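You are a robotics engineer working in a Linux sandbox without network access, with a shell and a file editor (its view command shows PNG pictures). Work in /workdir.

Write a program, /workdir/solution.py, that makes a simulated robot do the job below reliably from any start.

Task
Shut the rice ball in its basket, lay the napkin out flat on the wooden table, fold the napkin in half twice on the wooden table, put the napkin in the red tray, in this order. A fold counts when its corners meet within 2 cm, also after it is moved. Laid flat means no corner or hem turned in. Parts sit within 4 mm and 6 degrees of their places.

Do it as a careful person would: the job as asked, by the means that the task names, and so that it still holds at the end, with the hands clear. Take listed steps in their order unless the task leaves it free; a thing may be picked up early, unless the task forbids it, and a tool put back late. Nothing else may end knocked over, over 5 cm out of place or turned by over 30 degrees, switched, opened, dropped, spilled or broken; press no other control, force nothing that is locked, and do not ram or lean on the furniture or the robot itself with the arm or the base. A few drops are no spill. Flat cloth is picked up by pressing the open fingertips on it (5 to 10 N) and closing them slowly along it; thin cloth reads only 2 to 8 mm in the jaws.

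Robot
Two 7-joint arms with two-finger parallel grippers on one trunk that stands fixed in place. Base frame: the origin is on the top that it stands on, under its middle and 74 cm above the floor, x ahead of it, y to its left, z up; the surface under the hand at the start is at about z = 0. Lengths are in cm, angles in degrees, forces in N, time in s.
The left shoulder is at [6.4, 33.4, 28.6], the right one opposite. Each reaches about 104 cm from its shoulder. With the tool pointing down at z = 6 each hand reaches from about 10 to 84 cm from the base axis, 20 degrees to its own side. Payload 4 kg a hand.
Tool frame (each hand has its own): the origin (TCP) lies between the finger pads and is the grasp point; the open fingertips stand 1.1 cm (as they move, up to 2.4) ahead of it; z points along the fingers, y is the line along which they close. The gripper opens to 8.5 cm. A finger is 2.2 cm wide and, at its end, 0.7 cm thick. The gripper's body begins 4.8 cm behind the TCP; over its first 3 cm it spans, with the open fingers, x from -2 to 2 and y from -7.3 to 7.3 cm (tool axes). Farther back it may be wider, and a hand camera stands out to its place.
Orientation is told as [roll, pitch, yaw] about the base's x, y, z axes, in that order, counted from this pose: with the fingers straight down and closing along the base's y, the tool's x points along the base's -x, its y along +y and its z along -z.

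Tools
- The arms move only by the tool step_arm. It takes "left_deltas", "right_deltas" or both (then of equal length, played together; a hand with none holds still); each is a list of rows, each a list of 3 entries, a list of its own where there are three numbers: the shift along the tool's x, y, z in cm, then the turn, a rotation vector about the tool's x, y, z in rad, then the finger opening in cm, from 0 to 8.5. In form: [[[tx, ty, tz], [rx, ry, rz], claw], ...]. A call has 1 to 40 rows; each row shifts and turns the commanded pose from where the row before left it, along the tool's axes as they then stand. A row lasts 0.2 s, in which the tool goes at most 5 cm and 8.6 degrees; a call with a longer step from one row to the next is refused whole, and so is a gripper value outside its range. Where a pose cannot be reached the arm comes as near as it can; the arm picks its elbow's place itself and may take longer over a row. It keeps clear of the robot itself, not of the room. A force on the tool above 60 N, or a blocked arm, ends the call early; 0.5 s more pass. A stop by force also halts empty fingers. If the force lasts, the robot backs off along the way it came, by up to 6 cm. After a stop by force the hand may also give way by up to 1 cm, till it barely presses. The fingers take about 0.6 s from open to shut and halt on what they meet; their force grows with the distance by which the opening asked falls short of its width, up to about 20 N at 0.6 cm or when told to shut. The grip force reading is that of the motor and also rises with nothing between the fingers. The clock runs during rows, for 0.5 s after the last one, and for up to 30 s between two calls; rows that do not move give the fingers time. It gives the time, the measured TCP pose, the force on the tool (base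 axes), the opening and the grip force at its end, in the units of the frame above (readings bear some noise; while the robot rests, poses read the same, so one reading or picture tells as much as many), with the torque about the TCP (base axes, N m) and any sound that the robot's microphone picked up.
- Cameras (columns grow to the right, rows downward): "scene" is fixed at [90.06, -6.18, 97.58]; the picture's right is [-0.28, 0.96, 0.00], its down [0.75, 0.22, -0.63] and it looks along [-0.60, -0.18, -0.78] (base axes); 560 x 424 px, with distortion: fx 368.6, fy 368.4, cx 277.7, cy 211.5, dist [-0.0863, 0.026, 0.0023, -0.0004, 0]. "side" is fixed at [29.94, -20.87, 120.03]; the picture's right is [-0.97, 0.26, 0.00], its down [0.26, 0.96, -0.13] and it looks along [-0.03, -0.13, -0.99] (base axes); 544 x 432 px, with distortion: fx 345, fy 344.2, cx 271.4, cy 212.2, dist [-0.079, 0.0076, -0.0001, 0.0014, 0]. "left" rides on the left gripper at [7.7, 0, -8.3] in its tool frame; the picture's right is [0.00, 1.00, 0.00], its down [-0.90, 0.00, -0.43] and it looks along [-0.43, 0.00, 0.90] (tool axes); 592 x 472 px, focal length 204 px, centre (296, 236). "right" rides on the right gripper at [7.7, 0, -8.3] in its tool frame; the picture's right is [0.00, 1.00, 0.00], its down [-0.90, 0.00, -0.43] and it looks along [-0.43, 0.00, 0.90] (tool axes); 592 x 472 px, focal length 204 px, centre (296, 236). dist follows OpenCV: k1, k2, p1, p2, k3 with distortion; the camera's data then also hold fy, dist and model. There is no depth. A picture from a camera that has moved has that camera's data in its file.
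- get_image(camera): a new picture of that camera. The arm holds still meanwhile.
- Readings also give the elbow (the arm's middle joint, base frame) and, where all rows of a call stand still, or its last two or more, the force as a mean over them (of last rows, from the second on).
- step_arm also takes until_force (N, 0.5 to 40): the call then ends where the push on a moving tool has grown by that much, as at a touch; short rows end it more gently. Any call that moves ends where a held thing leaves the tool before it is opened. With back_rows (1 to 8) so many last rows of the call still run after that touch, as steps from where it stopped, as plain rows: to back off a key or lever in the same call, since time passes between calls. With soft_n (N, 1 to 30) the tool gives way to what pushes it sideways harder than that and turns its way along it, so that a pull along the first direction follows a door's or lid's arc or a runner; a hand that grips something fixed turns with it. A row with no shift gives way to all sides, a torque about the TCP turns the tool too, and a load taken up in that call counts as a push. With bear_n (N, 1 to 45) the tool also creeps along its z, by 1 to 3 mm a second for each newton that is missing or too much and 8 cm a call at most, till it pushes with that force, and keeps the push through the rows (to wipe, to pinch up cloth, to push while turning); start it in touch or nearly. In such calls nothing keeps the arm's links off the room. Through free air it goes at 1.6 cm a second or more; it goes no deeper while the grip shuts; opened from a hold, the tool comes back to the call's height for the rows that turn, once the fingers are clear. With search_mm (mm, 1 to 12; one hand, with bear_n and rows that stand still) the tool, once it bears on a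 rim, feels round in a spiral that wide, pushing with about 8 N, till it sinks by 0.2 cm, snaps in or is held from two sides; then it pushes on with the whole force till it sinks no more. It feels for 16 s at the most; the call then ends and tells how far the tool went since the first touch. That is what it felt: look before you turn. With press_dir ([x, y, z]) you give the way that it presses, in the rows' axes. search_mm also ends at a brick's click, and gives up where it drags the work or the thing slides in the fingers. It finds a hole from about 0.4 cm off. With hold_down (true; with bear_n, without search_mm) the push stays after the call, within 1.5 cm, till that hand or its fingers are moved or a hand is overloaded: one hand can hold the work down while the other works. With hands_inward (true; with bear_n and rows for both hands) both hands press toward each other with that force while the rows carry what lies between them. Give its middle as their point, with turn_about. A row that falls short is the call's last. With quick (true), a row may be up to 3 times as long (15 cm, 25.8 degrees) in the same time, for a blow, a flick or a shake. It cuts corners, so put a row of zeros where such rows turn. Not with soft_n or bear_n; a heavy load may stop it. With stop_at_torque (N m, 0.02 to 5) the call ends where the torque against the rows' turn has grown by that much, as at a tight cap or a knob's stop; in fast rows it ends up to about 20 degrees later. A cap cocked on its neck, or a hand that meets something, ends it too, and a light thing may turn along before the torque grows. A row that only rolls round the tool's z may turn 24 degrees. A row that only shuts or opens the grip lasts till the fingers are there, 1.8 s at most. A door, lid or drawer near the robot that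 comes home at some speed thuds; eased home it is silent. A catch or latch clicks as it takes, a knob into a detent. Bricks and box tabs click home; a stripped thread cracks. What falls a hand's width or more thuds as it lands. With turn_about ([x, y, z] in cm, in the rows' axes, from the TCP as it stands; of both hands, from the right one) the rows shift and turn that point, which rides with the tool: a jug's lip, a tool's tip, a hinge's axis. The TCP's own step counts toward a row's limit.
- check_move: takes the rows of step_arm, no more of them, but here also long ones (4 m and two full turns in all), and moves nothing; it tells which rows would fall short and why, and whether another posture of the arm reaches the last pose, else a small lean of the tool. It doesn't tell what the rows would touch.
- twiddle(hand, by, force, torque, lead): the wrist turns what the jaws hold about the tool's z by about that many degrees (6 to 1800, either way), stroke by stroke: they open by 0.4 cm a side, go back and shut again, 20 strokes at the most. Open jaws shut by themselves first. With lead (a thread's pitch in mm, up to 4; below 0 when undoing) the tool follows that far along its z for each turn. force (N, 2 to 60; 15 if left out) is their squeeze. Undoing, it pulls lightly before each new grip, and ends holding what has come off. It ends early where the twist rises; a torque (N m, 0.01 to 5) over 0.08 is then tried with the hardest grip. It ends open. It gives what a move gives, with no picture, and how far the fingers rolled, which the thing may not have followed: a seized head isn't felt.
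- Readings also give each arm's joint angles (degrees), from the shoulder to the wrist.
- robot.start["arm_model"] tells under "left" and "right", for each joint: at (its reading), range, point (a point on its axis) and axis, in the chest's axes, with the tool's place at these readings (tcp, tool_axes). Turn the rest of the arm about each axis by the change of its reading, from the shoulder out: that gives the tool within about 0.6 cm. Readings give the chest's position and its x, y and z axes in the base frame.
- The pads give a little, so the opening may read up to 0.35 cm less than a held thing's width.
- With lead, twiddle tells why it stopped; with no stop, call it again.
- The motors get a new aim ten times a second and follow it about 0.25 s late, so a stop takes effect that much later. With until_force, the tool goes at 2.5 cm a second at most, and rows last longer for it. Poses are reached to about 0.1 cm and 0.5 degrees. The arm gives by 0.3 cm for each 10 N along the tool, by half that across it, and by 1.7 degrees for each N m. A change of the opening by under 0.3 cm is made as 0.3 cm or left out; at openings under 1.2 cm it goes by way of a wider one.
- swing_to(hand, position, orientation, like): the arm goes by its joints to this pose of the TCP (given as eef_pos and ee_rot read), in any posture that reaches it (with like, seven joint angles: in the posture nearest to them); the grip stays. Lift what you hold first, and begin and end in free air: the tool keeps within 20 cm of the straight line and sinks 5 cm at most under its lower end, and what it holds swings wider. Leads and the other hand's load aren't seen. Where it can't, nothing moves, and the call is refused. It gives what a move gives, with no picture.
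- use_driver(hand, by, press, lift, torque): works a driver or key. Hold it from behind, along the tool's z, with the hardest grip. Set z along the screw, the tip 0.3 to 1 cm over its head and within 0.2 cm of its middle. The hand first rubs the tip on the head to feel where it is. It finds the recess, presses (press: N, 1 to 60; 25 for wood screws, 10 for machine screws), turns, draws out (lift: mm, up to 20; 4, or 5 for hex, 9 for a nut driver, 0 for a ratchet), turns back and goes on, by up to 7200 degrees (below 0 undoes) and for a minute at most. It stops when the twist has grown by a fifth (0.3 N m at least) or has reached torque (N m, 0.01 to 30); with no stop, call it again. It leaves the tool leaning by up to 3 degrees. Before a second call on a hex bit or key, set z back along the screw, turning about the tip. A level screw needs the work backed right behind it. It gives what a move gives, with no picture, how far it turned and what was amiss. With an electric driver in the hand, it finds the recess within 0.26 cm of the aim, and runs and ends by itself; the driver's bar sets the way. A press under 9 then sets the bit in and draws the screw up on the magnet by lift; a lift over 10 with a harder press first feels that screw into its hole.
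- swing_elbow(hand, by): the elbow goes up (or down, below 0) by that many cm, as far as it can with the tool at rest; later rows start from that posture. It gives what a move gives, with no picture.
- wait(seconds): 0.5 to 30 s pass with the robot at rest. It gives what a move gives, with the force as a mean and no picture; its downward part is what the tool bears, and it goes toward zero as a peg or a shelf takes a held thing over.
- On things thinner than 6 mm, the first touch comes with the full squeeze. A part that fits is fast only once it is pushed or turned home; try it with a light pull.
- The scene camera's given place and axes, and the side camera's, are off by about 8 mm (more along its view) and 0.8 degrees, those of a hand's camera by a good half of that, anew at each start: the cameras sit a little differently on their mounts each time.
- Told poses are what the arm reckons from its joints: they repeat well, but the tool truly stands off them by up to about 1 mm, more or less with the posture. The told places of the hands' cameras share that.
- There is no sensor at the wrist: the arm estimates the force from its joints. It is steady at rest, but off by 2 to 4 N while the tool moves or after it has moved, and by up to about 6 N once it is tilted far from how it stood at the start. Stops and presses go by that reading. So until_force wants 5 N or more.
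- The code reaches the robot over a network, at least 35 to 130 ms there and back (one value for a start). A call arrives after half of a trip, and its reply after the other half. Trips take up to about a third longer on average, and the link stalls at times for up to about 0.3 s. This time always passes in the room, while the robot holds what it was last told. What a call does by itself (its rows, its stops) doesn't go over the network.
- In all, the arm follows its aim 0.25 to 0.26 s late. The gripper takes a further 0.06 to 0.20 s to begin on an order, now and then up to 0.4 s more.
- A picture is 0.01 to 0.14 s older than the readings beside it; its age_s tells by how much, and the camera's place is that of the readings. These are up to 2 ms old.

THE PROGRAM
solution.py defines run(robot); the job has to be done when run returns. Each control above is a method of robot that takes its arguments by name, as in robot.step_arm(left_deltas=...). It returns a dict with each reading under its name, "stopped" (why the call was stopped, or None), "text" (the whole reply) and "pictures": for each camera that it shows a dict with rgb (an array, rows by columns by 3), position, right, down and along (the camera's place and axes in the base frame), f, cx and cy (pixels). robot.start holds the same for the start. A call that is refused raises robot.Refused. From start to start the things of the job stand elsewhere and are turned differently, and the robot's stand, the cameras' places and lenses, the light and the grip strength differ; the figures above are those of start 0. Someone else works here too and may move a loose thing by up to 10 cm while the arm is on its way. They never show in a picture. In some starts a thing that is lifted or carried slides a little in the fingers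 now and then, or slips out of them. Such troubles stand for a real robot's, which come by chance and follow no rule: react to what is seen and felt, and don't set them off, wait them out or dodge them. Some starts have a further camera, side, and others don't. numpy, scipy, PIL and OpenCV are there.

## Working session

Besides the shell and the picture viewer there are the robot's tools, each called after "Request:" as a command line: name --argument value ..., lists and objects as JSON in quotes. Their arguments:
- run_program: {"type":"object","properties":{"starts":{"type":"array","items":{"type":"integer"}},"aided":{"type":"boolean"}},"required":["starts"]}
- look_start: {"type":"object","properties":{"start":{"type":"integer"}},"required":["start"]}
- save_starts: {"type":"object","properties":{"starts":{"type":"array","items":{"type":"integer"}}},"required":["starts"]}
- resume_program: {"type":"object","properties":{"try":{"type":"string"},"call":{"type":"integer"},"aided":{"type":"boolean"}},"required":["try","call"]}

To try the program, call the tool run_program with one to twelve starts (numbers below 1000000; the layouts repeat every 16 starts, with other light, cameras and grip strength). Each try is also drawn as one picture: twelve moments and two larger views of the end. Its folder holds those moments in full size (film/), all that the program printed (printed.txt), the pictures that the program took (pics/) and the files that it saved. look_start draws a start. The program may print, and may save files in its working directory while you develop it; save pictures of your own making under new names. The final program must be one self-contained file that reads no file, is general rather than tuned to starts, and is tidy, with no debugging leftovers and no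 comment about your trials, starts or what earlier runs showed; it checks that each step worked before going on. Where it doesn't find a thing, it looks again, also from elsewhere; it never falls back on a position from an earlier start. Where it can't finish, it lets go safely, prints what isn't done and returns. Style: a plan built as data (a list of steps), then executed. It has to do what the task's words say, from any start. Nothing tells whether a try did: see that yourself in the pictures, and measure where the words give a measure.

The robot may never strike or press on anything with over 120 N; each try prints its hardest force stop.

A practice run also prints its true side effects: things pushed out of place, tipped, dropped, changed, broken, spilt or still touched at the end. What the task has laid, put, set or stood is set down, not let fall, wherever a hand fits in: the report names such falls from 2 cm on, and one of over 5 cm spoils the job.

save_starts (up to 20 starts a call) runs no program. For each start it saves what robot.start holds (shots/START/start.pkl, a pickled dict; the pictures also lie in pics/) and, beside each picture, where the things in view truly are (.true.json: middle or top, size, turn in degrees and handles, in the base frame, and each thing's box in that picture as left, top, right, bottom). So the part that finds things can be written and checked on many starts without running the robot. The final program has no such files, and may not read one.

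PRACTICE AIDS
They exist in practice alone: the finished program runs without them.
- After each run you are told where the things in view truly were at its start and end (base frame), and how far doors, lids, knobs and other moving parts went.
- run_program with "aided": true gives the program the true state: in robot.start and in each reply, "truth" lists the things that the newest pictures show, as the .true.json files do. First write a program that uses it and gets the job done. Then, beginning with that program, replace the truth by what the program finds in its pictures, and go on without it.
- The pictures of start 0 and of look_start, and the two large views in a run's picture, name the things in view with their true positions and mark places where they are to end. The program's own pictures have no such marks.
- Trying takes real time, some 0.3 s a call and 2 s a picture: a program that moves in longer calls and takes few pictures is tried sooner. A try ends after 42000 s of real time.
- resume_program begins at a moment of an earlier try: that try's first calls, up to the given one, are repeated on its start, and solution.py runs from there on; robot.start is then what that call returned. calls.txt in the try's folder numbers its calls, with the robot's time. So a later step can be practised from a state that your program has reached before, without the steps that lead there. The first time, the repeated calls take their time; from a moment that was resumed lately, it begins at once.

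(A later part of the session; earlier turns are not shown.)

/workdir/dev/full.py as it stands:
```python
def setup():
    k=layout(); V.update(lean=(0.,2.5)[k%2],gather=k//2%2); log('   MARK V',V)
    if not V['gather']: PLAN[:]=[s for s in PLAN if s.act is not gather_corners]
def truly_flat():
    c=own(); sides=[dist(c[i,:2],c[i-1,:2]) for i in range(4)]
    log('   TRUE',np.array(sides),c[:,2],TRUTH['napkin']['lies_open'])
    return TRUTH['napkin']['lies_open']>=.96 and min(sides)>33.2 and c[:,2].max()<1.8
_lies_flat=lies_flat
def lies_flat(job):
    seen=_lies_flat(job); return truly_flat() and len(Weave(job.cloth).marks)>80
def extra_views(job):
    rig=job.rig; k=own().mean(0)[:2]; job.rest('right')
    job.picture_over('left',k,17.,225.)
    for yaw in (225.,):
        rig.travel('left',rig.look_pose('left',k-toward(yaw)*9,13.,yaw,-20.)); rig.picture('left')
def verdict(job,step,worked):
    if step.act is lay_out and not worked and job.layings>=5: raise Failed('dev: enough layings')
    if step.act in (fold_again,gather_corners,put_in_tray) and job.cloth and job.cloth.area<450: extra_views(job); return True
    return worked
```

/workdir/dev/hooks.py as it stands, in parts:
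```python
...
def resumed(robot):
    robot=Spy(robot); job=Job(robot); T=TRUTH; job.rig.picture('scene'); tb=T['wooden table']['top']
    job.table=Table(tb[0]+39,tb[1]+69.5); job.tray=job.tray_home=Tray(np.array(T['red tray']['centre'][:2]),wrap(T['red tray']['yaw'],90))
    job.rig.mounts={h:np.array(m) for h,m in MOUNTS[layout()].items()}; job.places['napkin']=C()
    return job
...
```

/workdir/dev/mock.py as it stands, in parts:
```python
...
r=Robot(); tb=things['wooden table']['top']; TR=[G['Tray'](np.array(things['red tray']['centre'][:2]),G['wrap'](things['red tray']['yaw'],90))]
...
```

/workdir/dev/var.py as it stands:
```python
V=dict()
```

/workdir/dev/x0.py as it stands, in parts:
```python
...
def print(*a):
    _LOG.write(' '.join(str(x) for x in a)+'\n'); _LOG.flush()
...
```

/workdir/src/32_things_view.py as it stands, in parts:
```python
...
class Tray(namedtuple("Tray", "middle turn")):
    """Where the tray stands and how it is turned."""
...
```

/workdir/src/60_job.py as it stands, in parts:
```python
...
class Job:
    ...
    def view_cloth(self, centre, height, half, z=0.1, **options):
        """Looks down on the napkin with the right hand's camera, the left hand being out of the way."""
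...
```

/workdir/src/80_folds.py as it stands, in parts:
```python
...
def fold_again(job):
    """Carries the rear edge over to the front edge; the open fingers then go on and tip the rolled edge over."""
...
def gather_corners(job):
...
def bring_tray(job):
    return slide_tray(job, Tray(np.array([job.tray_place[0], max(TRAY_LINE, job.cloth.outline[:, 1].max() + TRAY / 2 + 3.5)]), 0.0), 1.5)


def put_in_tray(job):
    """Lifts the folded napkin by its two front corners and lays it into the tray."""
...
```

```bash
cd /workdir && cat src/10_geometry.py src/20_rig.py; cat dev/mock.py dev/bv.sh dev/build.sh
```

```text
from collections import namedtuple

import cv2
import numpy as np
from scipy.ndimage import gaussian_filter1d, maximum_filter1d
from scipy.optimize import least_squares
from scipy.spatial.transform import Rotation

# ---------------------------------------------------------------- geometry

HANDS = ("left", "right")
TOOL_DOWN = np.diag([-1.0, 1.0, -1.0])
CAMERA_ON_TOOL = np.array([7.7, 0.0, -8.3])
WRIST_TO_TCP = 31.0
SHUT_TIP = 2.45          # how far the shut fingertips stand ahead of the TCP
FINGER_WIDTH = 2.2
FINGER_THICKNESS = 0.7
FINGERTIP_EDGES = np.array([[-1.1, 0.0, 1.1], [0.96, 0.0, 1.1]])     # of the open jaws, far from the camera and near it


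class Failed(Exception):
    """A step cannot be finished."""


def unit(v):
    v = np.asarray(v, float)
    return v / (np.linalg.norm(v) + 1e-12)


def dist(a, b):
    return float(np.linalg.norm(np.asarray(a, float) - np.asarray(b, float)))


def heading(v):
    return float(np.degrees(np.arctan2(v[1], v[0])))


def toward(degrees):
    return np.array([np.cos(np.radians(degrees)), np.sin(np.radians(degrees))])


def left_of(v):
    return np.array([-v[1], v[0]])


def cross(a, b):
    return a[..., 0] * b[..., 1] - a[..., 1] * b[..., 0]


def wrap(angle, period=360.0):
    return (angle + period / 2) % period - period / 2


class Pose(namedtuple("Pose", "p yaw lean")):
    """TCP place, heading, and the fingers' lean as a level vector in degrees."""

    @property
    def axes(self):
        tip = Rotation.from_rotvec([self.lean[1], -self.lean[0], 0.0], degrees=True)
        return (tip * Rotation.from_euler("z", self.yaw, degrees=True)).as_matrix() @ TOOL_DOWN

    @property
    def camera(self):
        return self.p + self.axes @ CAMERA_ON_TOOL

    @property
    def tips(self):
        return self.p + self.axes[:, 2] * SHUT_TIP

    def shifted(self, xy=(0.0, 0.0), z=0.0):
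        return self._replace(p=self.p + np.r_[xy, z])

    def at_height(self, z):
        return self._replace(p=np.r_[self.p[:2], z])


def pose(xy, z, yaw, lean=(0.0, 0.0)):
    return Pose(np.r_[np.asarray(xy, float)[:2], z], float(yaw), np.asarray(lean, float))


def tip_pose(xy, height, yaw, lean=(0.0, 0.0)):
    """The pose that has the shut fingertips over xy, that high above the table."""
    at = pose(xy, height, yaw, lean)
    edge = FINGER_WIDTH / 2 * abs(at.axes[2, 0]) + FINGER_THICKNESS * abs(at.axes[2, 1])
    return at._replace(p=at.p - at.axes[:, 2] * SHUT_TIP + [0.0, 0.0, edge])


# ---------------------------------------------------------------- the arms

class Arm:
    """Kinematics of one arm, from the model that the robot reports."""

    def __init__(self, start, hand):
        model = start["arm_model"][hand]
        origin, frame = np.array(start["chest position"]), np.array(start["chest axes"])
        self.zero = np.array(model["at"], float)
        self.points = origin + np.array(model["point"]) @ frame
        self.axes = np.array([unit(a) for a in np.array(model["axis"]) @ frame])
        self.tcp = origin + np.array(model["tcp"]) @ frame
        self.tool = (np.array(model["tool_axes"]) @ frame).T
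        self.base = self.points[0, :2]
        self.shoulder = np.r_[self.base, self.points[1, 2]]

    def forward(self, joints):
        turn, shift = np.eye(3), np.zeros(3)
        steps = Rotation.from_rotvec(self.axes * (joints - self.zero)[:, None], degrees=True)
        for step, point in zip(steps.as_matrix(), self.points):
            shift = shift + turn @ (point - step @ point)
            turn = turn @ step
        return turn @ self.tcp + shift, turn @ self.tool

    def bearing(self, p):
        return heading(np.asarray(p)[:2] - self.base)

    def unwind(self, at):
        """The same pose, its heading counted within the range of the last joint."""
        bearing = self.bearing(at.p - at.axes[:, 2] * WRIST_TO_TCP)
        return at._replace(yaw=bearing + (at.yaw - bearing) % 360.0)

    def wrist_room(self, at):
        """Degrees left before the last joint's stop; the heading is taken as it is counted."""
        bearing = self.bearing(at.p - at.axes[:, 2] * WRIST_TO_TCP)
        return 175.0 - abs(at.yaw - bearing - 180.0)

    def cramped(self, at):
        """Whether the wrist is too near the shoulder, or the elbow swings out toward the walls behind and on the left."""
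        out = at.p - at.axes[:, 2] * WRIST_TO_TCP - self.shoulder
        far, upper, fore = np.linalg.norm(out), dist(*self.points[[1, 3]]), dist(*self.points[[3, 5]])
        rise = np.arcsin(out[2] / far) + np.arccos(np.clip((upper ** 2 + far ** 2 - fore ** 2) / (2 * upper * far), -1, 1))
        reach = upper * np.cos(rise)
        return far < 25.5 or reach < -9.0 or self.base[1] + unit(out[:2])[1] * reach > abs(self.base[1]) + 1.5

    def upright_posture(self, at):
        """Joint angles for a pose with the elbow straight above the line to the hand."""
        at = self.unwind(at)
        sense = self.axes[0, 2]
        bearing = self.bearing(at.p)
        guess = [sense * bearing, 25.0, 95.0, 0.0, 60.0, sense * (at.yaw - bearing - 180.0)]
        goal = at.axes

        def miss(free):
            p, axes = self.forward(np.insert(free, 2, 0.0))
            return np.r_[p - at.p, 20.0 * Rotation.from_matrix(axes @ goal.T).as_rotvec()]

        return np.insert(least_squares(miss, guess, max_nfev=30).x, 2, 0.0)


class Rig:
    """Moves the hands through poses in the base frame and keeps the last readings."""

    def __init__(self, robot):
        self.robot = robot
        self.state = robot.start
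        self.arms = {h: Arm(robot.start, h) for h in HANDS}
        self.asked = {h: min(8.5, self.gap(h)) if self.gap(h) > 1.0 else 0.0 for h in HANDS}
        self.mounts = {h: np.zeros(3) for h in HANDS}

    def gap(self, hand):
        return self.state[hand + "_finger_gap"]

    def force(self, hand):
        return np.array(self.state.get(hand + "_mean force", self.state[hand + "_force"]))

    def pose(self, hand):
        turn = Rotation.from_euler("xyz", self.state[hand + "_ee_rot"], degrees=True)
        down = turn.apply([0.0, 0.0, -1.0])
        lean = unit(down[:2]) * np.degrees(np.arccos(np.clip(-down[2], -1.0, 1.0)))
        level = Rotation.from_rotvec([lean[1], -lean[0], 0.0], degrees=True).inv() * turn
        at = Pose(np.array(self.state[hand + "_eef_pos"], float), heading(level.apply([1, 0, 0])), lean)
        arm = self.arms[hand]
        counted = arm.bearing(at.p) + 180.0 + arm.axes[0, 2] * self.state[hand + "_joint angles"][6]
        return at._replace(yaw=counted + wrap(at.yaw - counted))

    def picture(self, camera):
        picture = self.robot.get_image(camera=camera)["pictures"][camera]
        if camera not in HANDS: return picture  #DEV
        return dict(remounted(picture, self.mounts[camera]), gap=self.gap(camera))

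    def wait(self, seconds):
        self.state = self.robot.wait(seconds=seconds)

    def play(self, rows, **options):
        """Runs rows for one or both hands; tells whether they ran without a stop."""
        count = len(next(iter(rows.values())))
        for i in range(0, count, 40):
            part = {h + "_deltas": r[i:i + 40] for h, r in rows.items()}
            self.state = self.robot.step_arm(**part, **options)
            if self.state["stopped"]:
                return False
        return True

    def fingers(self, hands, gaps, drifts=None, **options):
        """Steps the fingers through the given openings; a hand with a drift moves that far in step with them."""
        rows = {}
        for hand in hands:
            shares = np.diff([self.asked[hand], *gaps]) / (gaps[-1] - self.asked[hand] or 1.0)
            shift = np.r_[(drifts or {}).get(hand, np.zeros(2)), 0.0] @ self.pose(hand).axes
            rows[hand] = [[(share * shift).tolist(), [0.0] * 3, float(gap)] for share, gap in zip(shares, gaps)]
            self.asked[hand] = float(gaps[-1])
        return self.play(rows, **options)

    def rows(self, ways, speed):
        """Rows along waypoints, in step for all hands given and eased at both ends."""
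        knots = {h: np.array([np.r_[w.p, w.yaw, w.lean] for w in [self.pose(h), *map(self.arms[h].unwind, way)]])
                 for h, way in ways.items()}
        legs = 1e-3
        for k in knots.values():
            d = np.diff(k, axis=0)
            shift = np.linalg.norm(d[:, :3], axis=1) / speed
            turn = np.linalg.norm(d[:, 3:], axis=1) / 8.0
            legs = np.maximum(legs, np.maximum(shift, turn))
        marks = np.r_[0.0, np.cumsum(legs)]
        count = 1
        while True:
            pace = np.minimum(np.minimum(np.arange(count), np.arange(count)[::-1]) + 1, 3) / 3.0
            if pace.sum() >= marks[-1]:
                break
            count += 1
        along = np.r_[0.0, np.cumsum(pace)] / pace.sum() * marks[-1]
        rows = {}
        for hand, k in knots.items():
            line = np.array([np.interp(along, marks, column) for column in k.T]).T
            poses = [Pose(v[:3], v[3], v[4:]) for v in line]
            rows[hand] = [[(a.axes.T @ (b.p - a.p)).tolist(),
                           Rotation.from_matrix(a.axes.T @ b.axes).as_rotvec().tolist(),
                           self.asked[hand]] for a, b in zip(poses, poses[1:])]
        return rows

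    def arrived(self, hand, goal):
        now = self.pose(hand)
        return dist(now.p, goal.p) < 1.0 and np.trace(now.axes.T @ goal.axes) > 2.99

    def sweep(self, ways, speed=4.0, gap=None, **options):
        """Moves through waypoints (speed in cm a row); tells whether the hands arrived."""
        if gap is not None:
            self.asked.update({h: float(gap) for h in ways})
        self.play(self.rows(ways, speed), **options)
        return all(self.arrived(h, way[-1]) for h, way in ways.items())

    def go(self, hand, *way, **options):
        return self.sweep({hand: way}, **options)

    def elbow_sag(self, hand):
        """How far the elbow stands off the upright plane through shoulder and wrist."""
        arm, now = self.arms[hand], self.pose(hand)
        out = unit((now.p - now.axes[:, 2] * WRIST_TO_TCP)[:2] - arm.base)
        return abs(cross(out, np.array(self.state[hand + "_elbow"][:2]) - arm.base))

    def raise_elbow(self, hand):
        if self.elbow_sag(hand) > 7.0:
            self.state = self.robot.swing_elbow(hand=hand, by=20.0)

    def plain_way(self, hand, goal):
        """Whether the hand can go straight to the pose with no risk of the elbow drifting aside."""
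        arm, now = self.arms[hand], self.pose(hand)
        swing = wrap(arm.bearing(goal.p) - arm.bearing(now.p))
        return abs(swing) < 60.0 and abs(goal.yaw - now.yaw - swing) < 100.0 and self.elbow_sag(hand) < 8.0

    def travel(self, hand, goal, gap=None, over=14.0):
        """Takes an empty hand to a pose through free air, with its elbow upright."""
        arm, now = self.arms[hand], self.pose(hand)
        goal = arm.unwind(goal)
        top = goal.at_height(max(goal.p[2], over))
        way = [now.at_height(over)] if now.p[2] < over - 1.0 else []
        if not self.plain_way(hand, goal):
            if way:
                self.go(hand, *way)
            way = []
            turn = Rotation.from_matrix(top.axes @ TOOL_DOWN).as_euler("xyz", degrees=True)
            try:
                self.state = self.robot.swing_to(hand=hand, position=top.p.tolist(), orientation=turn.tolist(),
                                                 like=arm.upright_posture(top).tolist())
            except self.robot.Refused:
                self.raise_elbow(hand)
        return self.go(hand, *way, top, goal, speed=4.8, gap=gap)

    def travel_all(self, goals, gap=None, over=10.0):
        """Takes empty hands to their poses: together where the way is plain, else one after the other."""
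        goals = {h: self.arms[h].unwind(g) for h, g in goals.items()}
        if len(goals) > 1 and all(self.plain_way(h, g) for h, g in goals.items()):
            ways = {h: [at.at_height(max(over, at.p[2])) for at in (self.pose(h), g)] + [g] for h, g in goals.items()}
            if self.sweep(ways, 4.8, gap=gap):
                return True
        order = sorted(goals, key=lambda h: -min(dist(self.pose(other).p[:2], goals[h].p[:2]) for other in HANDS if other != h))
        late = [h for h in order if not self.travel(h, goals[h], gap=gap, over=over)]
        return all([self.travel(h, goals[h], gap=gap, over=over) for h in late])

    def rise(self, hands, by=9.0):
        self.sweep({h: [self.pose(h).shifted(z=by)] for h in hands})

    def pick_yaw(self, hand, xy, yaw, turn=0.0, later=()):
        """The heading or its opposite, whichever leaves the wrist room, also after a turn at the later places."""
        arm, now = self.arms[hand], self.pose(hand).yaw

        def worth(choice):
            first = arm.unwind(pose(xy, 5.0, choice))
            rooms = [arm.wrist_room(at) for at in [first] + [pose(place, 5.0, first.yaw + turn) for place in later]]
            return min(*rooms, 45.0) - 0.05 * abs(first.yaw - now), first.yaw

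        return max(worth(yaw), worth(yaw + 180.0))[1]

    def reachable(self, hand, xy, height, yaw, level=True):
        """A fingertip pose that leans, if need be, to keep the wrist off the arm's own column.

        With level, it leans only so that both open fingertips stay equally high; else the fingers point backward.
        """
        arm = self.arms[hand]
        way = toward(yaw) * np.sign((arm.base - np.asarray(xy)[:2]) @ toward(yaw)) if level else toward(180.0)
        for lean in range(0, 31, 2):
            at = tip_pose(xy, height, yaw, way * lean)
            if not arm.cramped(at):
                break
        return at

    def free_yaw(self, hand, xy, multiple=1):
        """The heading nearest to the present one that leaves the wrist room over xy."""
        arm, now = self.arms[hand], self.pose(hand).yaw
        free = [yaw for yaw in range(-180, 541, multiple) if arm.wrist_room(pose(xy, 5.0, yaw)) > 35.0]
        return min(free, key=lambda yaw: abs(yaw - now))

    def look_pose(self, hand, xy, height, yaw=None, lean=3.0):
        """The pose that has the hand's camera at that height over xy, or as little beyond it as the arm needs."""
        arm, yaw = self.arms[hand], self.free_yaw(hand, xy) if yaw is None else yaw
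        at = pose(xy, height, yaw, -lean * toward(yaw))
        at = at._replace(p=at.p - at.axes @ CAMERA_ON_TOOL)
        further = [at.shifted(step * unit(xy - arm.base + (5.0, 0.0))) for step in range(25)]
        return next((at for at in further if not arm.cramped(at)), further[0])
"""Kinematic stand-in that only exercises code paths: mock.py start"""
import pickle,sys,json,os,copy,numpy as np,cv2
from scipy.spatial.transform import Rotation as R
n=int(sys.argv[1]); src=open('/workdir/solution.py').read()
st=pickle.load(open('/workdir/shots/%d/start.pkl'%n,'rb'))
things={t['name']:t for f in ('scene','left','right') for t in json.load(open('/workdir/shots/%d/pics/000_%s.true.json'%(n,f)))['things']}
os.makedirs('/tmp/mock',exist_ok=True); os.chdir('/tmp/mock'); os.system('rm -f /tmp/mock/*')
G={}; exec(compile(src,'solution.py','exec'),G)
D=np.diag([-1.,1,-1])
class Robot:
    class Refused(Exception): pass
    def __init__(s):
        s.s={k:v for k,v in st.items() if k!='pictures'}; s.start=dict(st,truth=list(things.values())); s.c=np.array(things['napkin']['centre'][:2]) if not os.environ.get("FLAT") else np.array([35.,-2.]); s.a=0.; s.n=0
        s.arms={h:G['Arm'](st,h) for h in ('left','right')}
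    def out(s):
        s.s['time_s']+=0.5; nap=things['napkin']; c,si=np.cos(s.a),np.sin(s.a)
        nap['own_corners']=[[*(s.c+17.5*np.array([c*a-si*b,si*a+c*b])).round(1).tolist(),0.1] for a,b in ((1,1),(-1,1),(-1,-1),(1,-1))]; nap['centre']=[*s.c,0]; nap['lies_open']=1.0 if s.s['time_s']>150 else 0.5
        return dict(copy.deepcopy(s.s),stopped=None,text='',truth=list(things.values()),pictures={})
    def put(s,h,p,M):
        s.s[h+'_eef_pos']=list(map(float,p)); s.s[h+'_ee_rot']=R.from_matrix(M@D).as_euler('xyz',degrees=True).tolist()
        a=s.arms[h]; b=a.bearing(p-M[:,2]*31); yaw=np.degrees(np.arctan2(-M[1,0],-M[0,0])); j=(yaw-b)%360-180
        if abs(j)>172: print('WRIST STOP',h,np.round(p),round(yaw),'call',s.n)
        if np.linalg.norm(p-M[:,2]*31-a.shoulder)<24.5: print('TOO NEAR',h,np.round(p),'call',s.n)
        s.s[h+'_joint angles']=[0]*6+[j*a.axes[0,2]]; s.s[h+'_elbow']=[*(a.base+0.3*((p-M[:,2]*31)[:2]-a.base)),60]
    def get(s,h): return np.array(s.s[h+'_eef_pos']),R.from_euler('xyz',s.s[h+'_ee_rot'],degrees=True).as_matrix()@D
    def step_arm(s,left_deltas=None,right_deltas=None,**o):
        s.n+=1; json.dumps([left_deltas,right_deltas,o])
        if left_deltas and right_deltas: assert len(left_deltas)==len(right_deltas)
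        for h,rows in (('left',left_deltas),('right',right_deltas)):
            if not rows: continue
            assert 1<=len(rows)<=40; p,M=s.get(h)
            for t,r,g in rows:
                assert np.linalg.norm(t)<=5 and np.linalg.norm(r)<=np.radians(8.6) and 0<=g<=8.5,(t,r,g)
                p=p+M@t; M=M@R.from_rotvec(r).as_matrix(); s.put(h,p,M)
                if h=='right' and g==0 and p[2]>40: s.c=np.array([things['wooden table']['top'][0]+19,-4])
            s.s[h+'_finger_gap']=max(g,0.2)
        if 'bear_n' in o: assert 1<=o['bear_n']<=45
        s.s['time_s']+=0.2*len(left_deltas or right_deltas); return s.out()
    def swing_to(s,hand,position,orientation,like=None):
        s.n+=1; print('swing',hand,'call',s.n); s.put(hand,np.array(position),R.from_euler('xyz',orientation,degrees=True).as_matrix()@D); s.s['time_s']+=6; return s.out()
    def swing_elbow(s,hand,by): s.n+=1; return s.out()
    def wait(s,seconds): s.n+=1; assert seconds>=.5; return s.out()
    def get_image(s,camera):
        s.n+=1; pic=dict(st['pictures'][camera])
        if camera in ('left','right'):
            p,M=s.get(camera); A=np.array([[0,1,0],[-.9026,0,-.4305],[-.4305,0,.9026]])@M.T; c=p+M@[7.7,0,-8.3]
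            v,u=np.mgrid[0:472,0:592]; d=np.stack([(u-296)/204,(v-236)/204,np.ones(u.shape)],-1)@A; P=c+d*(-c[2]/np.minimum(d[...,2:],-1e-3))
            q=(P[...,:2]-s.c+17.5)/1.75; ins=((q>0)&(q<20)).all(-1); k=(q//1%2).sum(-1).astype(int)
            im=np.where(ins[...,None],np.array([[235,232,225],[185,185,200],[70,95,175]])[k],[215,175,125]).astype(np.uint8)
            pic.update(rgb=cv2.GaussianBlur(im,(0,0),.7),position=c,right=A[0],down=A[1],along=A[2])
        return dict(s.out(),pictures={camera:pic})
r=Robot(); tb=things['wooden table']['top']; TR=[G['Tray'](np.array(things['red tray']['centre'][:2]),G['wrap'](things['red tray']['yaw'],90))]
P=lambda k:np.array(things[k]['centre'][:2])
G['find_table']=lambda p:G['Table'](tb[0]+39,tb[1]+69.5); G['mount_error']=lambda *a:np.zeros(3)
G['find_tray']=lambda p,t,c,h:TR[0]
G['find_basket']=lambda *a:P('rice basket')
G['find_ball']=lambda p,t,c,h,foot=.5:P('sticky rice ball' if foot==.5 else 'rice basket')
G['find_lid']=lambda p,t,c,h,foot=.5:P('woven lid' if foot==.5 else 'rice basket')
_step=r.step_arm; HELD=[0]
def step(left_deltas=None,right_deltas=None,**o):
    g0=r.s['left_finger_gap']; out=_step(left_deltas,right_deltas,**o); p=r.s['right_eef_pos']; q=r.s['left_eef_pos']
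    if right_deltas:
        g=right_deltas[-1][2]; r.s['right_grasp_force']=9 if g<5.1 else 0
        if g==0 and np.hypot(*(p[:2]-P('woven lid')))<1: HELD[0]=1
        if g>0: HELD[0]=0
        if HELD[0]: r.s['right_finger_gap']=2.16
        if 'until_force' in o and np.hypot(*(p[:2]-P('rice basket')))<1: p[2]=11.2 if HELD[0] else 9.6; return dict(r.out(),stopped='touch')
    if left_deltas and abs(q[2]-3.4)<.01 and not right_deltas and left_deltas[-1][2]==0:
        y=G['Rig'](type('S',(),dict(start=dict(st,**r.s)))).pose('left').yaw-180; TR[0]=G['Tray'](np.array(q[:2])+G['toward'](y+90)*12.3,G['wrap'](y,90))
    return r.out()
r.step_arm=step
G['run'](r); print('done',r.s['time_s'],r.n)
#!/bin/bash
# bv.sh experiment "dict args"
cd /workdir; echo "V=dict($2)" > dev/var.py; dev/build.sh dev/var.py $1
#!/bin/bash
# build.sh [experiment files]: src parts + dev hooks + experiment
cd /workdir; cat src/*.py dev/hooks.py dev/draw.py dev/mnt.py "$@" > solution.py; python3 -m py_compile solution.py && python3 -m pyflakes solution.py 2>/dev/null | head
```

```bash
cd /workdir && sed -i 's|ins=((q>0)\&(q<20)).all(-1)|ins=(abs(P[...,:2]-s.c)<getattr(s,"half",(17.5,17.5))).all(-1)|' dev/mock.py && grep -c '"half"' dev/mock.py && cat > dev/mk.py <<'E'
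def run(robot):
    job=resumed(robot); r=robot
    job.tray=Tray(job.tray_place,0.)
    r.c=np.array([35.5,-4.5]); r.half=(17.5,8.75)
    job.view_cloth(r.c,46.,24.,.2)
    print('again',fold_again(job))
    r.c=np.array([44.2,-4.5]); r.half=(8.75,8.75)
    job.view_cloth(r.c,30.,16.,.3)
    print('gather',gather_corners(job))
    print('tray',bring_tray(job)); job.tray=Tray(np.array([39.,21.]),0.)
    print('put',put_in_tray(job))
E
dev/bv.sh dev/mk.py "" && python3 dev/mock.py 0 2>&1 | tail -20; grep -v '^#' /tmp/mock/log.txt | cut -c1-150 | tail -40
```

```text
1
swing right call 3
swing left call 7
again False
gather True
tray True
put True
done 150.6 77
   MARK edge left -0.50
   NAP v03 [[53.0,13.0,0.1],[18.0,13.0,0.1],[18.0,-22.0,0.1],[53.0,-22.0,0.1]] 0.50 top 5.90
   MARK edge right -0.60
   PINCH [0.2,0.2] bias [0.0,0.0]
   NAP pinched [[53.0,13.0,0.1],[18.0,13.0,0.1],[18.0,-22.0,0.1],[53.0,-22.0,0.1]] 0.50 top 5.90
   ST raised 49.5/49.5 (17.5 17.5|0.1) (-17.5 17.5|0.1) (-17.5 -17.5|0.1) (17.5 -17.5|0.1) o0.50 t5.9
   SHOT raised
   ST down 49.5/49.5 (17.5 17.5|0.1) (-17.5 17.5|0.1) (-17.5 -17.5|0.1) (17.5 -17.5|0.1) o0.50 t5.9
   SHOT down
   ST swept 49.5/49.5 (17.5 17.5|0.1) (-17.5 17.5|0.1) (-17.5 -17.5|0.1) (17.5 -17.5|0.1) o0.50 t5.9
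   NAP v04 [[53.0,13.0,0.1],[18.0,13.0,0.1],[18.0,-22.0,0.1],[53.0,-22.0,0.1]] 0.50 top 5.90
   SIDES [24.6,24.7] [16.6,16.7] fill 1.026
   MISS  [35.0,35.0,35.0,35.0,49.5,49.5] top 5.90 open 0.50
   NAP v05 [[61.7,13.0,0.1],[26.7,13.0,0.1],[26.7,-22.0,0.1],[61.7,-22.0,0.1]] 0.50 top 5.90
   NAP v06 [[61.7,13.0,0.1],[26.7,13.0,0.1],[26.7,-22.0,0.1],[61.7,-22.0,0.1]] 0.50 top 5.90
   MARK corner left [0.6,0.1]
   PINCH [0.2] bias [0.0]
   NAP pinched [[61.7,13.0,0.1],[26.7,13.0,0.1],[26.7,-22.0,0.1],[61.7,-22.0,0.1]] 0.50 top 5.90
   ST gathered 49.5/49.5 (17.5 17.5|0.1) (-17.5 17.5|0.1) (-17.5 -17.5|0.1) (17.5 -17.5|0.1) o0.50 t5.9
   ST let go 49.5/49.5 (17.5 17.5|0.1) (-17.5 17.5|0.1) (-17.5 -17.5|0.1) (17.5 -17.5|0.1) o0.50 t5.9
   NAP v07 [[61.7,13.0,0.1],[26.7,13.0,0.1],[26.7,-22.0,0.1],[61.7,-22.0,0.1]] 0.50 top 5.90
   TRAY [35.7,5.5] 5.00 [35.7,5.5,1.0] 95.00
   TRAY [39.0,21.0] 0.00 [35.7,5.5,1.0] 95.00
   NAP v08 [[61.7,13.0,0.1],[26.7,13.0,0.1],[26.7,-22.0,0.1],[61.7,-22.0,0.1]] 0.50 top 5.90
   MARK corner right [0.5,-0.7]
   PINCH [0.2] bias [0.0]
   NAP pinched [[61.7,13.0,0.1],[26.7,13.0,0.1],[26.7,-22.0,0.1],[61.7,-22.0,0.1]] 0.50 top 5.90
   NAP v09 [[61.7,13.0,0.1],[26.7,13.0,0.1],[26.7,-22.0,0.1],[61.7,-22.0,0.1]] 0.50 top 5.90
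   MARK corner left [0.6,-0.1]
   PINCH [0.2] bias [0.0]
   NAP pinched [[61.7,13.0,0.1],[26.7,13.0,0.1],[26.7,-22.0,0.1],[61.7,-22.0,0.1]] 0.50 top 5.90
   ST pinched 49.5/49.5 (17.5 17.5|0.1) (-17.5 17.5|0.1) (-17.5 -17.5|0.1) (17.5 -17.5|0.1) o0.50 t5.9
   ST lifted 49.5/49.5 (17.5 17.5|0.1) (-17.5 17.5|0.1) (-17.5 -17.5|0.1) (17.5 -17.5|0.1) o0.50 t5.9
   SHOT lifted
   ST hung 49.5/49.5 (17.5 17.5|0.1) (-17.5 17.5|0.1) (-17.5 -17.5|0.1) (17.5 -17.5|0.1) o0.50 t5.9
   SHOT hung
   MARK held [0.2,0.2]
   ST laid 49.5/49.5 (17.5 17.5|0.1) (-17.5 17.5|0.1) (-17.5 -17.5|0.1) (17.5 -17.5|0.1) o0.50 t5.9
   NAP v10 [[61.7,13.0,0.1],[26.7,13.0,0.1],[26.7,-22.0,0.1],[61.7,-22.0,0.1]] 1.00 top 5.90
   ST tray 49.5/49.5 (17.5 17.5|0.1) (-17.5 17.5|0.1) (-17.5 -17.5|0.1) (17.5 -17.5|0.1) o1.00 t5.9
```

```bash
cd /workdir && dev/bv.sh dev/full.py ""
```

```text
(no output)
```

Request:
run_program --starts '[128,129,130,131,132,133,134,135,140,141,142,143]' --aided true

```text
start 128: the program ran to its end; ended at 424 s after 239 calls; force stops 0; side effects: none; picture: runs/058_start128/film.png
truly, at the start (base frame, cm): rice basket middle [42.8, -52.2, 4.0], turned 108.0 degrees; sticky rice ball middle [53.8, -67.6, 2.8], turned 100.0 degrees; woven lid middle [36.8, -77.9, 3.7], turned -43.0 degrees; napkin middle [16.2, -72.6, 1.8], its own corners [[19.8, -67.7, 0.1], [25.5, -76.9, 1.8], [16.2, -82.4, 0.1], [0.8, -65.4, 0.2]], 35% lying open; wooden table top [16.5, -22.5, 0.0], turned -90.0 degrees; rice tray top [35.7, 5.5, 0.4], turned 95.0 degrees; red tray middle [35.7, 5.5, 1.0], turned 95.0 degrees
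truly, at the end (base frame, cm): rice basket middle [42.8, -52.2, 4.0], turned 109.0 degrees; sticky rice ball middle [42.0, -52.5, 5.6], turned 102.0 degrees; woven lid middle [42.9, -52.1, 7.6], turned -41.0 degrees; napkin middle [35.9, 5.0, 1.0], its own corners [[42.3, 13.6, 2.6], [42.1, 13.1, 0.5], [42.9, 13.1, 0.5], [42.5, 14.0, 1.0]], 24% lying open; wooden table top [16.5, -22.5, 0.0], turned -90.0 degrees; rice tray top [35.8, 5.6, 0.4], turned 95.0 degrees; red tray middle [35.8, 5.6, 1.0], turned 95.0 degrees
Done.

start 129: the program ran to its end; ended at 520 s after 294 calls; force stops 0; side effects: none; picture: runs/058_start129/film.png
truly, at the start (base frame, cm): rice basket middle [45.5, -45.8, 4.0], turned -148.0 degrees; sticky rice ball middle [55.3, -66.9, 2.2], turned -6.0 degrees; woven lid middle [43.1, -77.4, 3.6], turned -57.0 degrees; napkin middle [18.8, -71.6, 1.8], its own corners [[21.5, -67.8, 0.1], [28.6, -72.0, 2.2], [21.7, -83.9, 0.1], [6.1, -66.1, 0.1]], 37% lying open; wooden table top [16.5, -17.5, 0.0], turned -90.0 degrees; rice tray top [38.3, 9.1, 0.4], turned 78.0 degrees; red tray middle [38.3, 9.1, 1.0], turned 78.0 degrees; rice board middle [47.2, -65.7, 0.5], turned 82.0 degrees; salad leaflet middle [11.1, -114.0, 13.3], turned 90.0 degrees
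truly, at the end (base frame, cm): rice basket middle [45.6, -45.7, 4.0], turned -147.0 degrees; sticky rice ball middle [45.2, -45.5, 5.6], turned -1.0 degrees; woven lid middle [45.5, -45.7, 7.6], turned -57.0 degrees; napkin middle [38.3, 9.2, 0.8], its own corners [[48.2, 14.2, 0.5], [48.2, 14.0, 0.7], [49.5, 13.7, 0.8], [48.3, 14.1, 2.1]], 25% lying open; wooden table top [16.5, -17.5, 0.0], turned -90.0 degrees; rice tray top [38.3, 9.3, 0.4], turned 77.0 degrees; red tray middle [38.3, 9.3, 1.0], turned 77.0 degrees; rice board middle [47.2, -65.7, 0.5], turned 82.0 degrees
Done.

start 130: the program ran to its end; ended at 447 s after 251 calls; force stops 0; side effects: none; picture: runs/058_start130/film.png
truly, at the start (base frame, cm): rice basket middle [43.6, -55.7, 4.0], turned 107.0 degrees; sticky rice ball middle [36.9, -66.2, 2.2], turned 1.0 degrees; woven lid middle [37.5, -85.1, 3.6], turned 150.0 degrees; napkin middle [15.5, -86.2, 1.7], its own corners [[20.6, -82.9, 0.1], [25.5, -90.4, 0.8], [16.0, -95.5, 0.1], [3.2, -81.4, 0.1]], 33% lying open; wooden table top [16.5, -27.5, 0.0], turned -90.0 degrees; rice tray top [37.8, -6.6, 0.4], turned 113.0 degrees; red tray middle [37.8, -6.6, 1.0], turned 113.0 degrees
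truly, at the end (base frame, cm): rice basket middle [43.7, -55.7, 4.0], turned 107.0 degrees; sticky rice ball middle [43.8, -55.6, 5.6], turned 1.0 degrees; woven lid middle [43.6, -55.7, 7.6], turned 151.0 degrees; napkin middle [39.0, -7.2, 1.0], its own corners [[43.7, 3.2, 2.4], [43.9, 3.6, 1.8], [41.8, 2.8, 0.8], [41.7, 2.6, 0.5]], 24% lying open; wooden table top [16.5, -27.5, 0.0], turned -90.0 degrees; rice tray top [37.8, -6.9, 0.4], turned 113.0 degrees; red tray middle [37.8, -6.9, 1.0], turned 113.0 degrees
Done.

start 131: the program ran to its end; ended at 478 s after 280 calls; force stops 0; side effects: none; picture: runs/058_start131/film.png
truly, at the start (base frame, cm): rice basket middle [45.6, -49.8, 4.0], turned -93.0 degrees; sticky rice ball middle [44.6, -64.0, 3.2], turned -109.0 degrees; woven lid middle [38.7, -77.8, 3.9], turned 124.0 degrees; napkin middle [20.2, -77.7, 1.7], its own corners [[24.9, -76.5, 0.1], [29.3, -81.7, 1.8], [21.9, -93.3, 0.1], [5.9, -72.1, 0.1]], 34% lying open; wooden table top [16.5, -22.5, 0.0], turned -90.0 degrees; rice tray top [35.6, 5.2, 0.4], turned 79.0 degrees; rice board middle [41.5, -69.5, 0.5], turned 90.0 degrees; red tray middle [35.6, 5.2, 1.0], turned 79.0 degrees
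truly, at the end (base frame, cm): rice basket middle [45.6, -49.9, 4.0], turned -93.0 degrees; sticky rice ball middle [45.6, -49.7, 5.6], turned -115.0 degrees; woven lid middle [45.6, -50.0, 7.6], turned 127.0 degrees; napkin middle [36.2, 5.9, 1.3], its own corners [[47.0, 10.2, 0.5], [46.2, 10.3, 0.9], [45.6, 10.6, 0.8], [46.1, 10.7, 1.5]], 23% lying open; wooden table top [16.5, -22.5, 0.0], turned -90.0 degrees; rice tray top [35.5, 5.6, 0.4], turned 79.0 degrees; red tray middle [35.5, 5.6, 1.0], turned 79.0 degrees; rice board middle [41.5, -69.5, 0.5], turned 90.0 degrees
Done.

start 132: the program ran to its end; ended at 463 s after 261 calls; force stops 0; side effects: none; picture: runs/058_start132/film.png
truly, at the start (base frame, cm): rice basket middle [45.1, -48.1, 4.0], turned -150.0 degrees; sticky rice ball middle [50.7, -67.6, 3.2], turned 161.0 degrees; woven lid middle [36.2, -75.2, 3.6], turned -65.0 degrees; napkin middle [14.9, -74.9, 1.8], its own corners [[19.9, -73.4, 0.1], [23.1, -81.4, 1.1], [11.8, -81.0, 0.1], [7.8, -62.1, 0.1]], 28% lying open; wooden table top [16.5, -22.5, 0.0], turned -90.0 degrees; rice tray top [36.0, -0.3, 0.4], turned 78.0 degrees; rice board middle [46.0, -71.7, 0.5], turned 74.0 degrees; red tray middle [36.0, -0.3, 1.0], turned 78.0 degrees
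truly, at the end (base frame, cm): rice basket middle [45.2, -48.1, 4.0], turned -149.0 degrees; sticky rice ball middle [45.1, -48.0, 5.6], turned 161.0 degrees; woven lid middle [45.1, -48.1, 7.6], turned -69.0 degrees; napkin middle [33.8, -18.2, 0.8], its own corners [[52.1, -29.9, 0.1], [47.1, -14.0, 0.1], [18.1, -5.1, 0.7], [17.6, -30.1, 1.3]], 50% lying open; wooden table top [16.5, -22.5, 0.0], turned -90.0 degrees; rice tray top [35.9, -0.3, 0.4], turned 78.0 degrees; red tray middle [35.9, -0.3, 1.0], turned 78.0 degrees; rice board middle [46.1, -71.7, 0.5], turned 74.0 degrees
Not done (dev: enough layings): lay the napkin out flat; fold the napkin in half; fold the napkin in half again; bring the tray; put the napkin in the tray; slide the tray back.

start 133: the program ran to its end; ended at 440 s after 242 calls; force stops 0; side effects: none; picture: runs/058_start133/film.png
truly, at the start (base frame, cm): rice basket middle [50.1, -52.0, 4.0], turned 79.0 degrees; sticky rice ball middle [44.7, -42.6, 2.2], turned 94.0 degrees; woven lid middle [44.7, -75.7, 4.0], turned -74.0 degrees; napkin middle [19.8, -77.2, 1.8], its own corners [[23.5, -72.8, 0.1], [30.3, -80.8, 1.0], [21.9, -85.2, 0.1], [5.3, -68.8, 0.1]], 34% lying open; wooden table top [16.5, -22.5, 0.0], turned -90.0 degrees; rice tray top [33.1, 2.3, 0.4], turned 67.0 degrees; red tray middle [33.1, 2.3, 1.0], turned 67.0 degrees; rice board middle [43.1, -69.9, 0.5], turned 85.0 degrees
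truly, at the end (base frame, cm): rice basket middle [50.1, -52.0, 4.0], turned 79.0 degrees; sticky rice ball middle [50.0, -51.8, 5.6], turned 94.0 degrees; woven lid middle [50.0, -52.0, 7.6], turned -72.0 degrees; napkin middle [33.1, 1.7, 0.8], its own corners [[43.4, 4.3, 0.9], [44.2, 5.4, 0.9], [43.7, 6.8, 0.5], [42.6, 4.9, 3.7]], 26% lying open; wooden table top [16.5, -22.5, 0.0], turned -90.0 degrees; rice tray top [33.3, 2.4, 0.4], turned 67.0 degrees; red tray middle [33.3, 2.4, 1.0], turned 67.0 degrees; rice board middle [43.1, -69.9, 0.5], turned 85.0 degrees
Done.

start 134: the program ran to its end; ended at 462 s after 253 calls; force stops 0; side effects: none; picture: runs/058_start134/film.png
truly, at the start (base frame, cm): rice basket middle [46.8, -57.5, 4.0], turned 9.0 degrees; sticky rice ball middle [45.7, -91.1, 2.7], turned 2.0 degrees; woven lid middle [34.7, -87.6, 3.5], turned 172.0 degrees; napkin middle [17.7, -86.9, 1.8], its own corners [[21.8, -85.5, 0.1], [27.7, -91.3, 1.3], [16.7, -94.3, 0.1], [7.3, -73.9, 0.1]], 34% lying open; wooden table top [16.5, -27.5, 0.0], turned -90.0 degrees; rice tray top [37.0, -2.8, 0.4], turned 107.0 degrees; red tray middle [37.0, -2.8, 1.0], turned 107.0 degrees
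truly, at the end (base frame, cm): rice basket middle [46.9, -57.3, 4.0], turned 8.0 degrees; sticky rice ball middle [46.5, -56.7, 5.6], turned 2.0 degrees; woven lid middle [46.8, -57.3, 7.6], turned 176.0 degrees; napkin middle [37.7, -2.6, 1.0], its own corners [[43.3, 7.0, 2.4], [44.2, 5.2, 0.5], [44.1, 6.1, 2.4], [44.1, 6.8, 2.7]], 25% lying open; wooden table top [16.5, -27.5, 0.0], turned -90.0 degrees; rice tray top [37.0, -2.6, 0.4], turned 108.0 degrees; red tray middle [37.0, -2.6, 1.0], turned 108.0 degrees
Done.

start 135: the program ran to its end; ended at 567 s after 301 calls; force stops 0; side effects: none; picture: runs/058_start135/film.png
truly, at the start (base frame, cm): rice basket middle [46.9, -50.3, 4.0], turned -159.0 degrees; sticky rice ball middle [43.5, -64.8, 3.2], turned -84.0 degrees; woven lid middle [37.5, -82.7, 3.6], turned 156.0 degrees; napkin middle [11.8, -75.6, 1.5], its own corners [[15.7, -74.7, 0.1], [19.6, -83.1, 0.9], [7.6, -87.1, 0.1], [5.1, -62.4, 0.1]], 31% lying open; wooden table top [16.5, -22.5, 0.0], turned -90.0 degrees; rice tray top [33.0, 5.8, 0.4], turned 71.0 degrees; red tray middle [33.0, 5.8, 1.0], turned 71.0 degrees; rice board middle [44.2, -73.2, 0.5], turned 76.0 degrees
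truly, at the end (base frame, cm): rice basket middle [47.0, -50.3, 4.0], turned -159.0 degrees; sticky rice ball middle [46.8, -50.2, 5.6], turned -89.0 degrees; woven lid middle [47.0, -50.3, 7.6], turned 156.0 degrees; napkin middle [32.3, 5.4, 1.0], its own corners [[41.2, 10.7, 2.1], [20.8, 2.3, 0.5], [43.8, 10.7, 0.7], [43.5, 10.3, 1.0]], 25% lying open; wooden table top [16.5, -22.5, 0.0], turned -90.0 degrees; rice tray top [32.9, 5.6, 0.4], turned 71.0 degrees; red tray middle [32.9, 5.6, 1.0], turned 71.0 degrees; rice board middle [44.2, -73.2, 0.5], turned 76.0 degrees
Done.

start 140: the program ran to its end; ended at 413 s after 228 calls; force stops 0; side effects: none; picture: runs/058_start140/film.png
truly, at the start (base frame, cm): rice basket middle [50.1, -47.3, 4.0], turned -20.0 degrees; sticky rice ball middle [38.7, -60.2, 2.9], turned 66.0 degrees; woven lid middle [41.2, -76.9, 3.6], turned 2.0 degrees; napkin middle [16.5, -79.9, 1.7], its own corners [[21.2, -77.9, 0.1], [23.5, -87.3, 1.8], [14.1, -89.0, 0.1], [4.7, -68.6, 0.4]], 31% lying open; wooden table top [16.5, -22.5, 0.0], turned -90.0 degrees; rice tray top [38.4, 3.4, 0.4], turned 89.0 degrees; red tray middle [38.4, 3.4, 1.0], turned 89.0 degrees; rice board middle [46.2, -66.9, 0.5], turned 96.0 degrees
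truly, at the end (base frame, cm): rice basket middle [50.5, -47.9, 4.0], turned -18.0 degrees; sticky rice ball middle [51.1, -48.3, 5.6], turned 71.0 degrees; woven lid middle [50.4, -48.0, 7.6], turned 3.0 degrees; napkin middle [38.2, 3.0, 1.3], its own corners [[47.2, 10.8, 2.1], [47.4, 10.7, 0.8], [46.8, 10.3, 0.9], [34.1, 0.7, 1.4]], 23% lying open; wooden table top [16.5, -22.5, 0.0], turned -90.0 degrees; rice tray top [38.5, 3.5, 0.4], turned 90.0 degrees; red tray middle [38.5, 3.5, 1.0], turned 90.0 degrees; rice board middle [46.2, -66.9, 0.5], turned 96.0 degrees
Done.

start 141: the program ran to its end; ended at 495 s after 247 calls; force stops 0; side effects: none; picture: runs/058_start141/film.png
truly, at the start (base frame, cm): rice basket middle [44.1, -49.5, 4.0], turned 44.0 degrees; sticky rice ball middle [35.6, -70.7, 2.2], turned 14.0 degrees; woven lid middle [48.5, -80.7, 3.7], turned -70.0 degrees; napkin middle [17.0, -73.2, 1.7], its own corners [[20.6, -71.5, 0.1], [27.1, -75.1, 1.2], [15.2, -84.8, 0.1], [4.3, -62.5, 0.1]], 33% lying open; wooden table top [16.5, -22.5, 0.0], turned -90.0 degrees; rice tray top [35.5, 1.9, 0.4], turned 100.0 degrees; red tray middle [35.5, 1.9, 1.0], turned 100.0 degrees; rice board middle [45.5, -70.0, 0.5], turned 90.0 degrees
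truly, at the end (base frame, cm): rice basket middle [44.1, -49.6, 4.0], turned 45.0 degrees; sticky rice ball middle [44.3, -49.5, 5.6], turned 9.0 degrees; woven lid middle [44.0, -49.7, 7.6], turned -67.0 degrees; napkin middle [35.6, -17.9, 0.8], its own corners [[53.3, -7.7, 2.1], [50.9, -30.7, 1.5], [16.5, -31.3, 0.1], [26.3, -12.8, 2.0]], 56% lying open; wooden table top [16.5, -22.5, 0.0], turned -90.0 degrees; rice tray top [35.7, 2.1, 0.4], turned 100.0 degrees; red tray middle [35.7, 2.1, 1.0], turned 100.0 degrees; rice board middle [45.5, -70.0, 0.5], turned 90.0 degrees
Not done (dev: enough layings): lay the napkin out flat; fold the napkin in half; fold the napkin in half again; bring the tray; put the napkin in the tray; slide the tray back.

start 142: the program ran to its end; ended at 399 s after 219 calls; force stops 0; side effects: none; picture: runs/058_start142/film.png
truly, at the start (base frame, cm): rice basket middle [44.6, -47.0, 4.0], turned -78.0 degrees; sticky rice ball middle [39.0, -59.2, 2.2], turned 13.0 degrees; woven lid middle [41.6, -77.0, 3.8], turned -23.0 degrees; napkin middle [15.9, -76.6, 1.7], its own corners [[21.6, -75.3, 0.9], [22.4, -84.8, 1.0], [11.9, -87.3, 0.1], [10.2, -61.2, 0.1]], 34% lying open; wooden table top [16.5, -22.5, 0.0], turned -90.0 degrees; rice tray top [36.5, 2.0, 0.4], turned 79.0 degrees; red tray middle [36.5, 2.0, 1.0], turned 79.0 degrees; rice board middle [47.3, -70.3, 0.5], turned 86.0 degrees
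truly, at the end (base frame, cm): rice basket middle [44.7, -47.1, 4.0], turned -77.0 degrees; sticky rice ball middle [44.7, -46.9, 5.6], turned 11.0 degrees; woven lid middle [44.6, -47.1, 7.6], turned -28.0 degrees; napkin middle [34.8, -16.7, 0.8], its own corners [[20.6, -4.8, 3.6], [43.3, -9.5, 2.2], [56.0, -26.6, 0.3], [21.7, -32.7, 0.8]], 58% lying open; wooden table top [16.5, -22.5, 0.0], turned -90.0 degrees; rice tray top [36.3, 2.1, 0.4], turned 79.0 degrees; red tray middle [36.3, 2.1, 1.0], turned 79.0 degrees; rice board middle [47.3, -70.3, 0.5], turned 86.0 degrees
Not done (dev: enough layings): lay the napkin out flat; fold the napkin in half; fold the napkin in half again; gather the corners; bring the tray; put the napkin in the tray; slide the tray back.

start 143: the program ran to its end; ended at 496 s after 253 calls; force stops 0; side effects: none; picture: runs/058_start143/film.png
truly, at the start (base frame, cm): rice basket middle [50.4, -50.7, 4.0], turned 79.0 degrees; sticky rice ball middle [34.5, -63.5, 3.2], turned -32.0 degrees; woven lid middle [35.6, -81.6, 3.6], turned -128.0 degrees; napkin middle [12.5, -75.2, 1.7], its own corners [[17.6, -72.9, 0.1], [19.6, -83.6, 1.8], [6.5, -83.6, 0.1], [2.1, -63.6, 0.2]], 32% lying open; wooden table top [16.5, -22.5, 0.0], turned -90.0 degrees; rice tray top [38.1, 1.3, 0.4], turned 91.0 degrees; red tray middle [38.1, 1.3, 1.0], turned 91.0 degrees; rice board middle [41.1, -71.1, 0.5], turned 103.0 degrees
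truly, at the end (base frame, cm): rice basket middle [50.5, -50.7, 4.0], turned 79.0 degrees; sticky rice ball middle [50.5, -50.6, 5.6], turned -32.0 degrees; woven lid middle [50.5, -50.8, 7.6], turned -129.0 degrees; napkin middle [31.8, -15.7, 0.5], its own corners [[13.8, -27.3, 0.1], [48.4, -26.7, 0.1], [44.7, -15.9, 2.9], [21.3, -2.8, 0.1]], 53% lying open; wooden table top [16.5, -22.5, 0.0], turned -90.0 degrees; rice tray top [38.0, 1.3, 0.5], turned 91.0 degrees; red tray middle [38.0, 1.3, 1.1], turned 91.0 degrees; rice board middle [41.0, -71.1, 0.5], turned 103.0 degrees
Not done (dev: enough layings): lay the napkin out flat; fold the napkin in half; fold the napkin in half again; gather the corners; bring the tray; put the napkin in the tray; slide the tray back.
```

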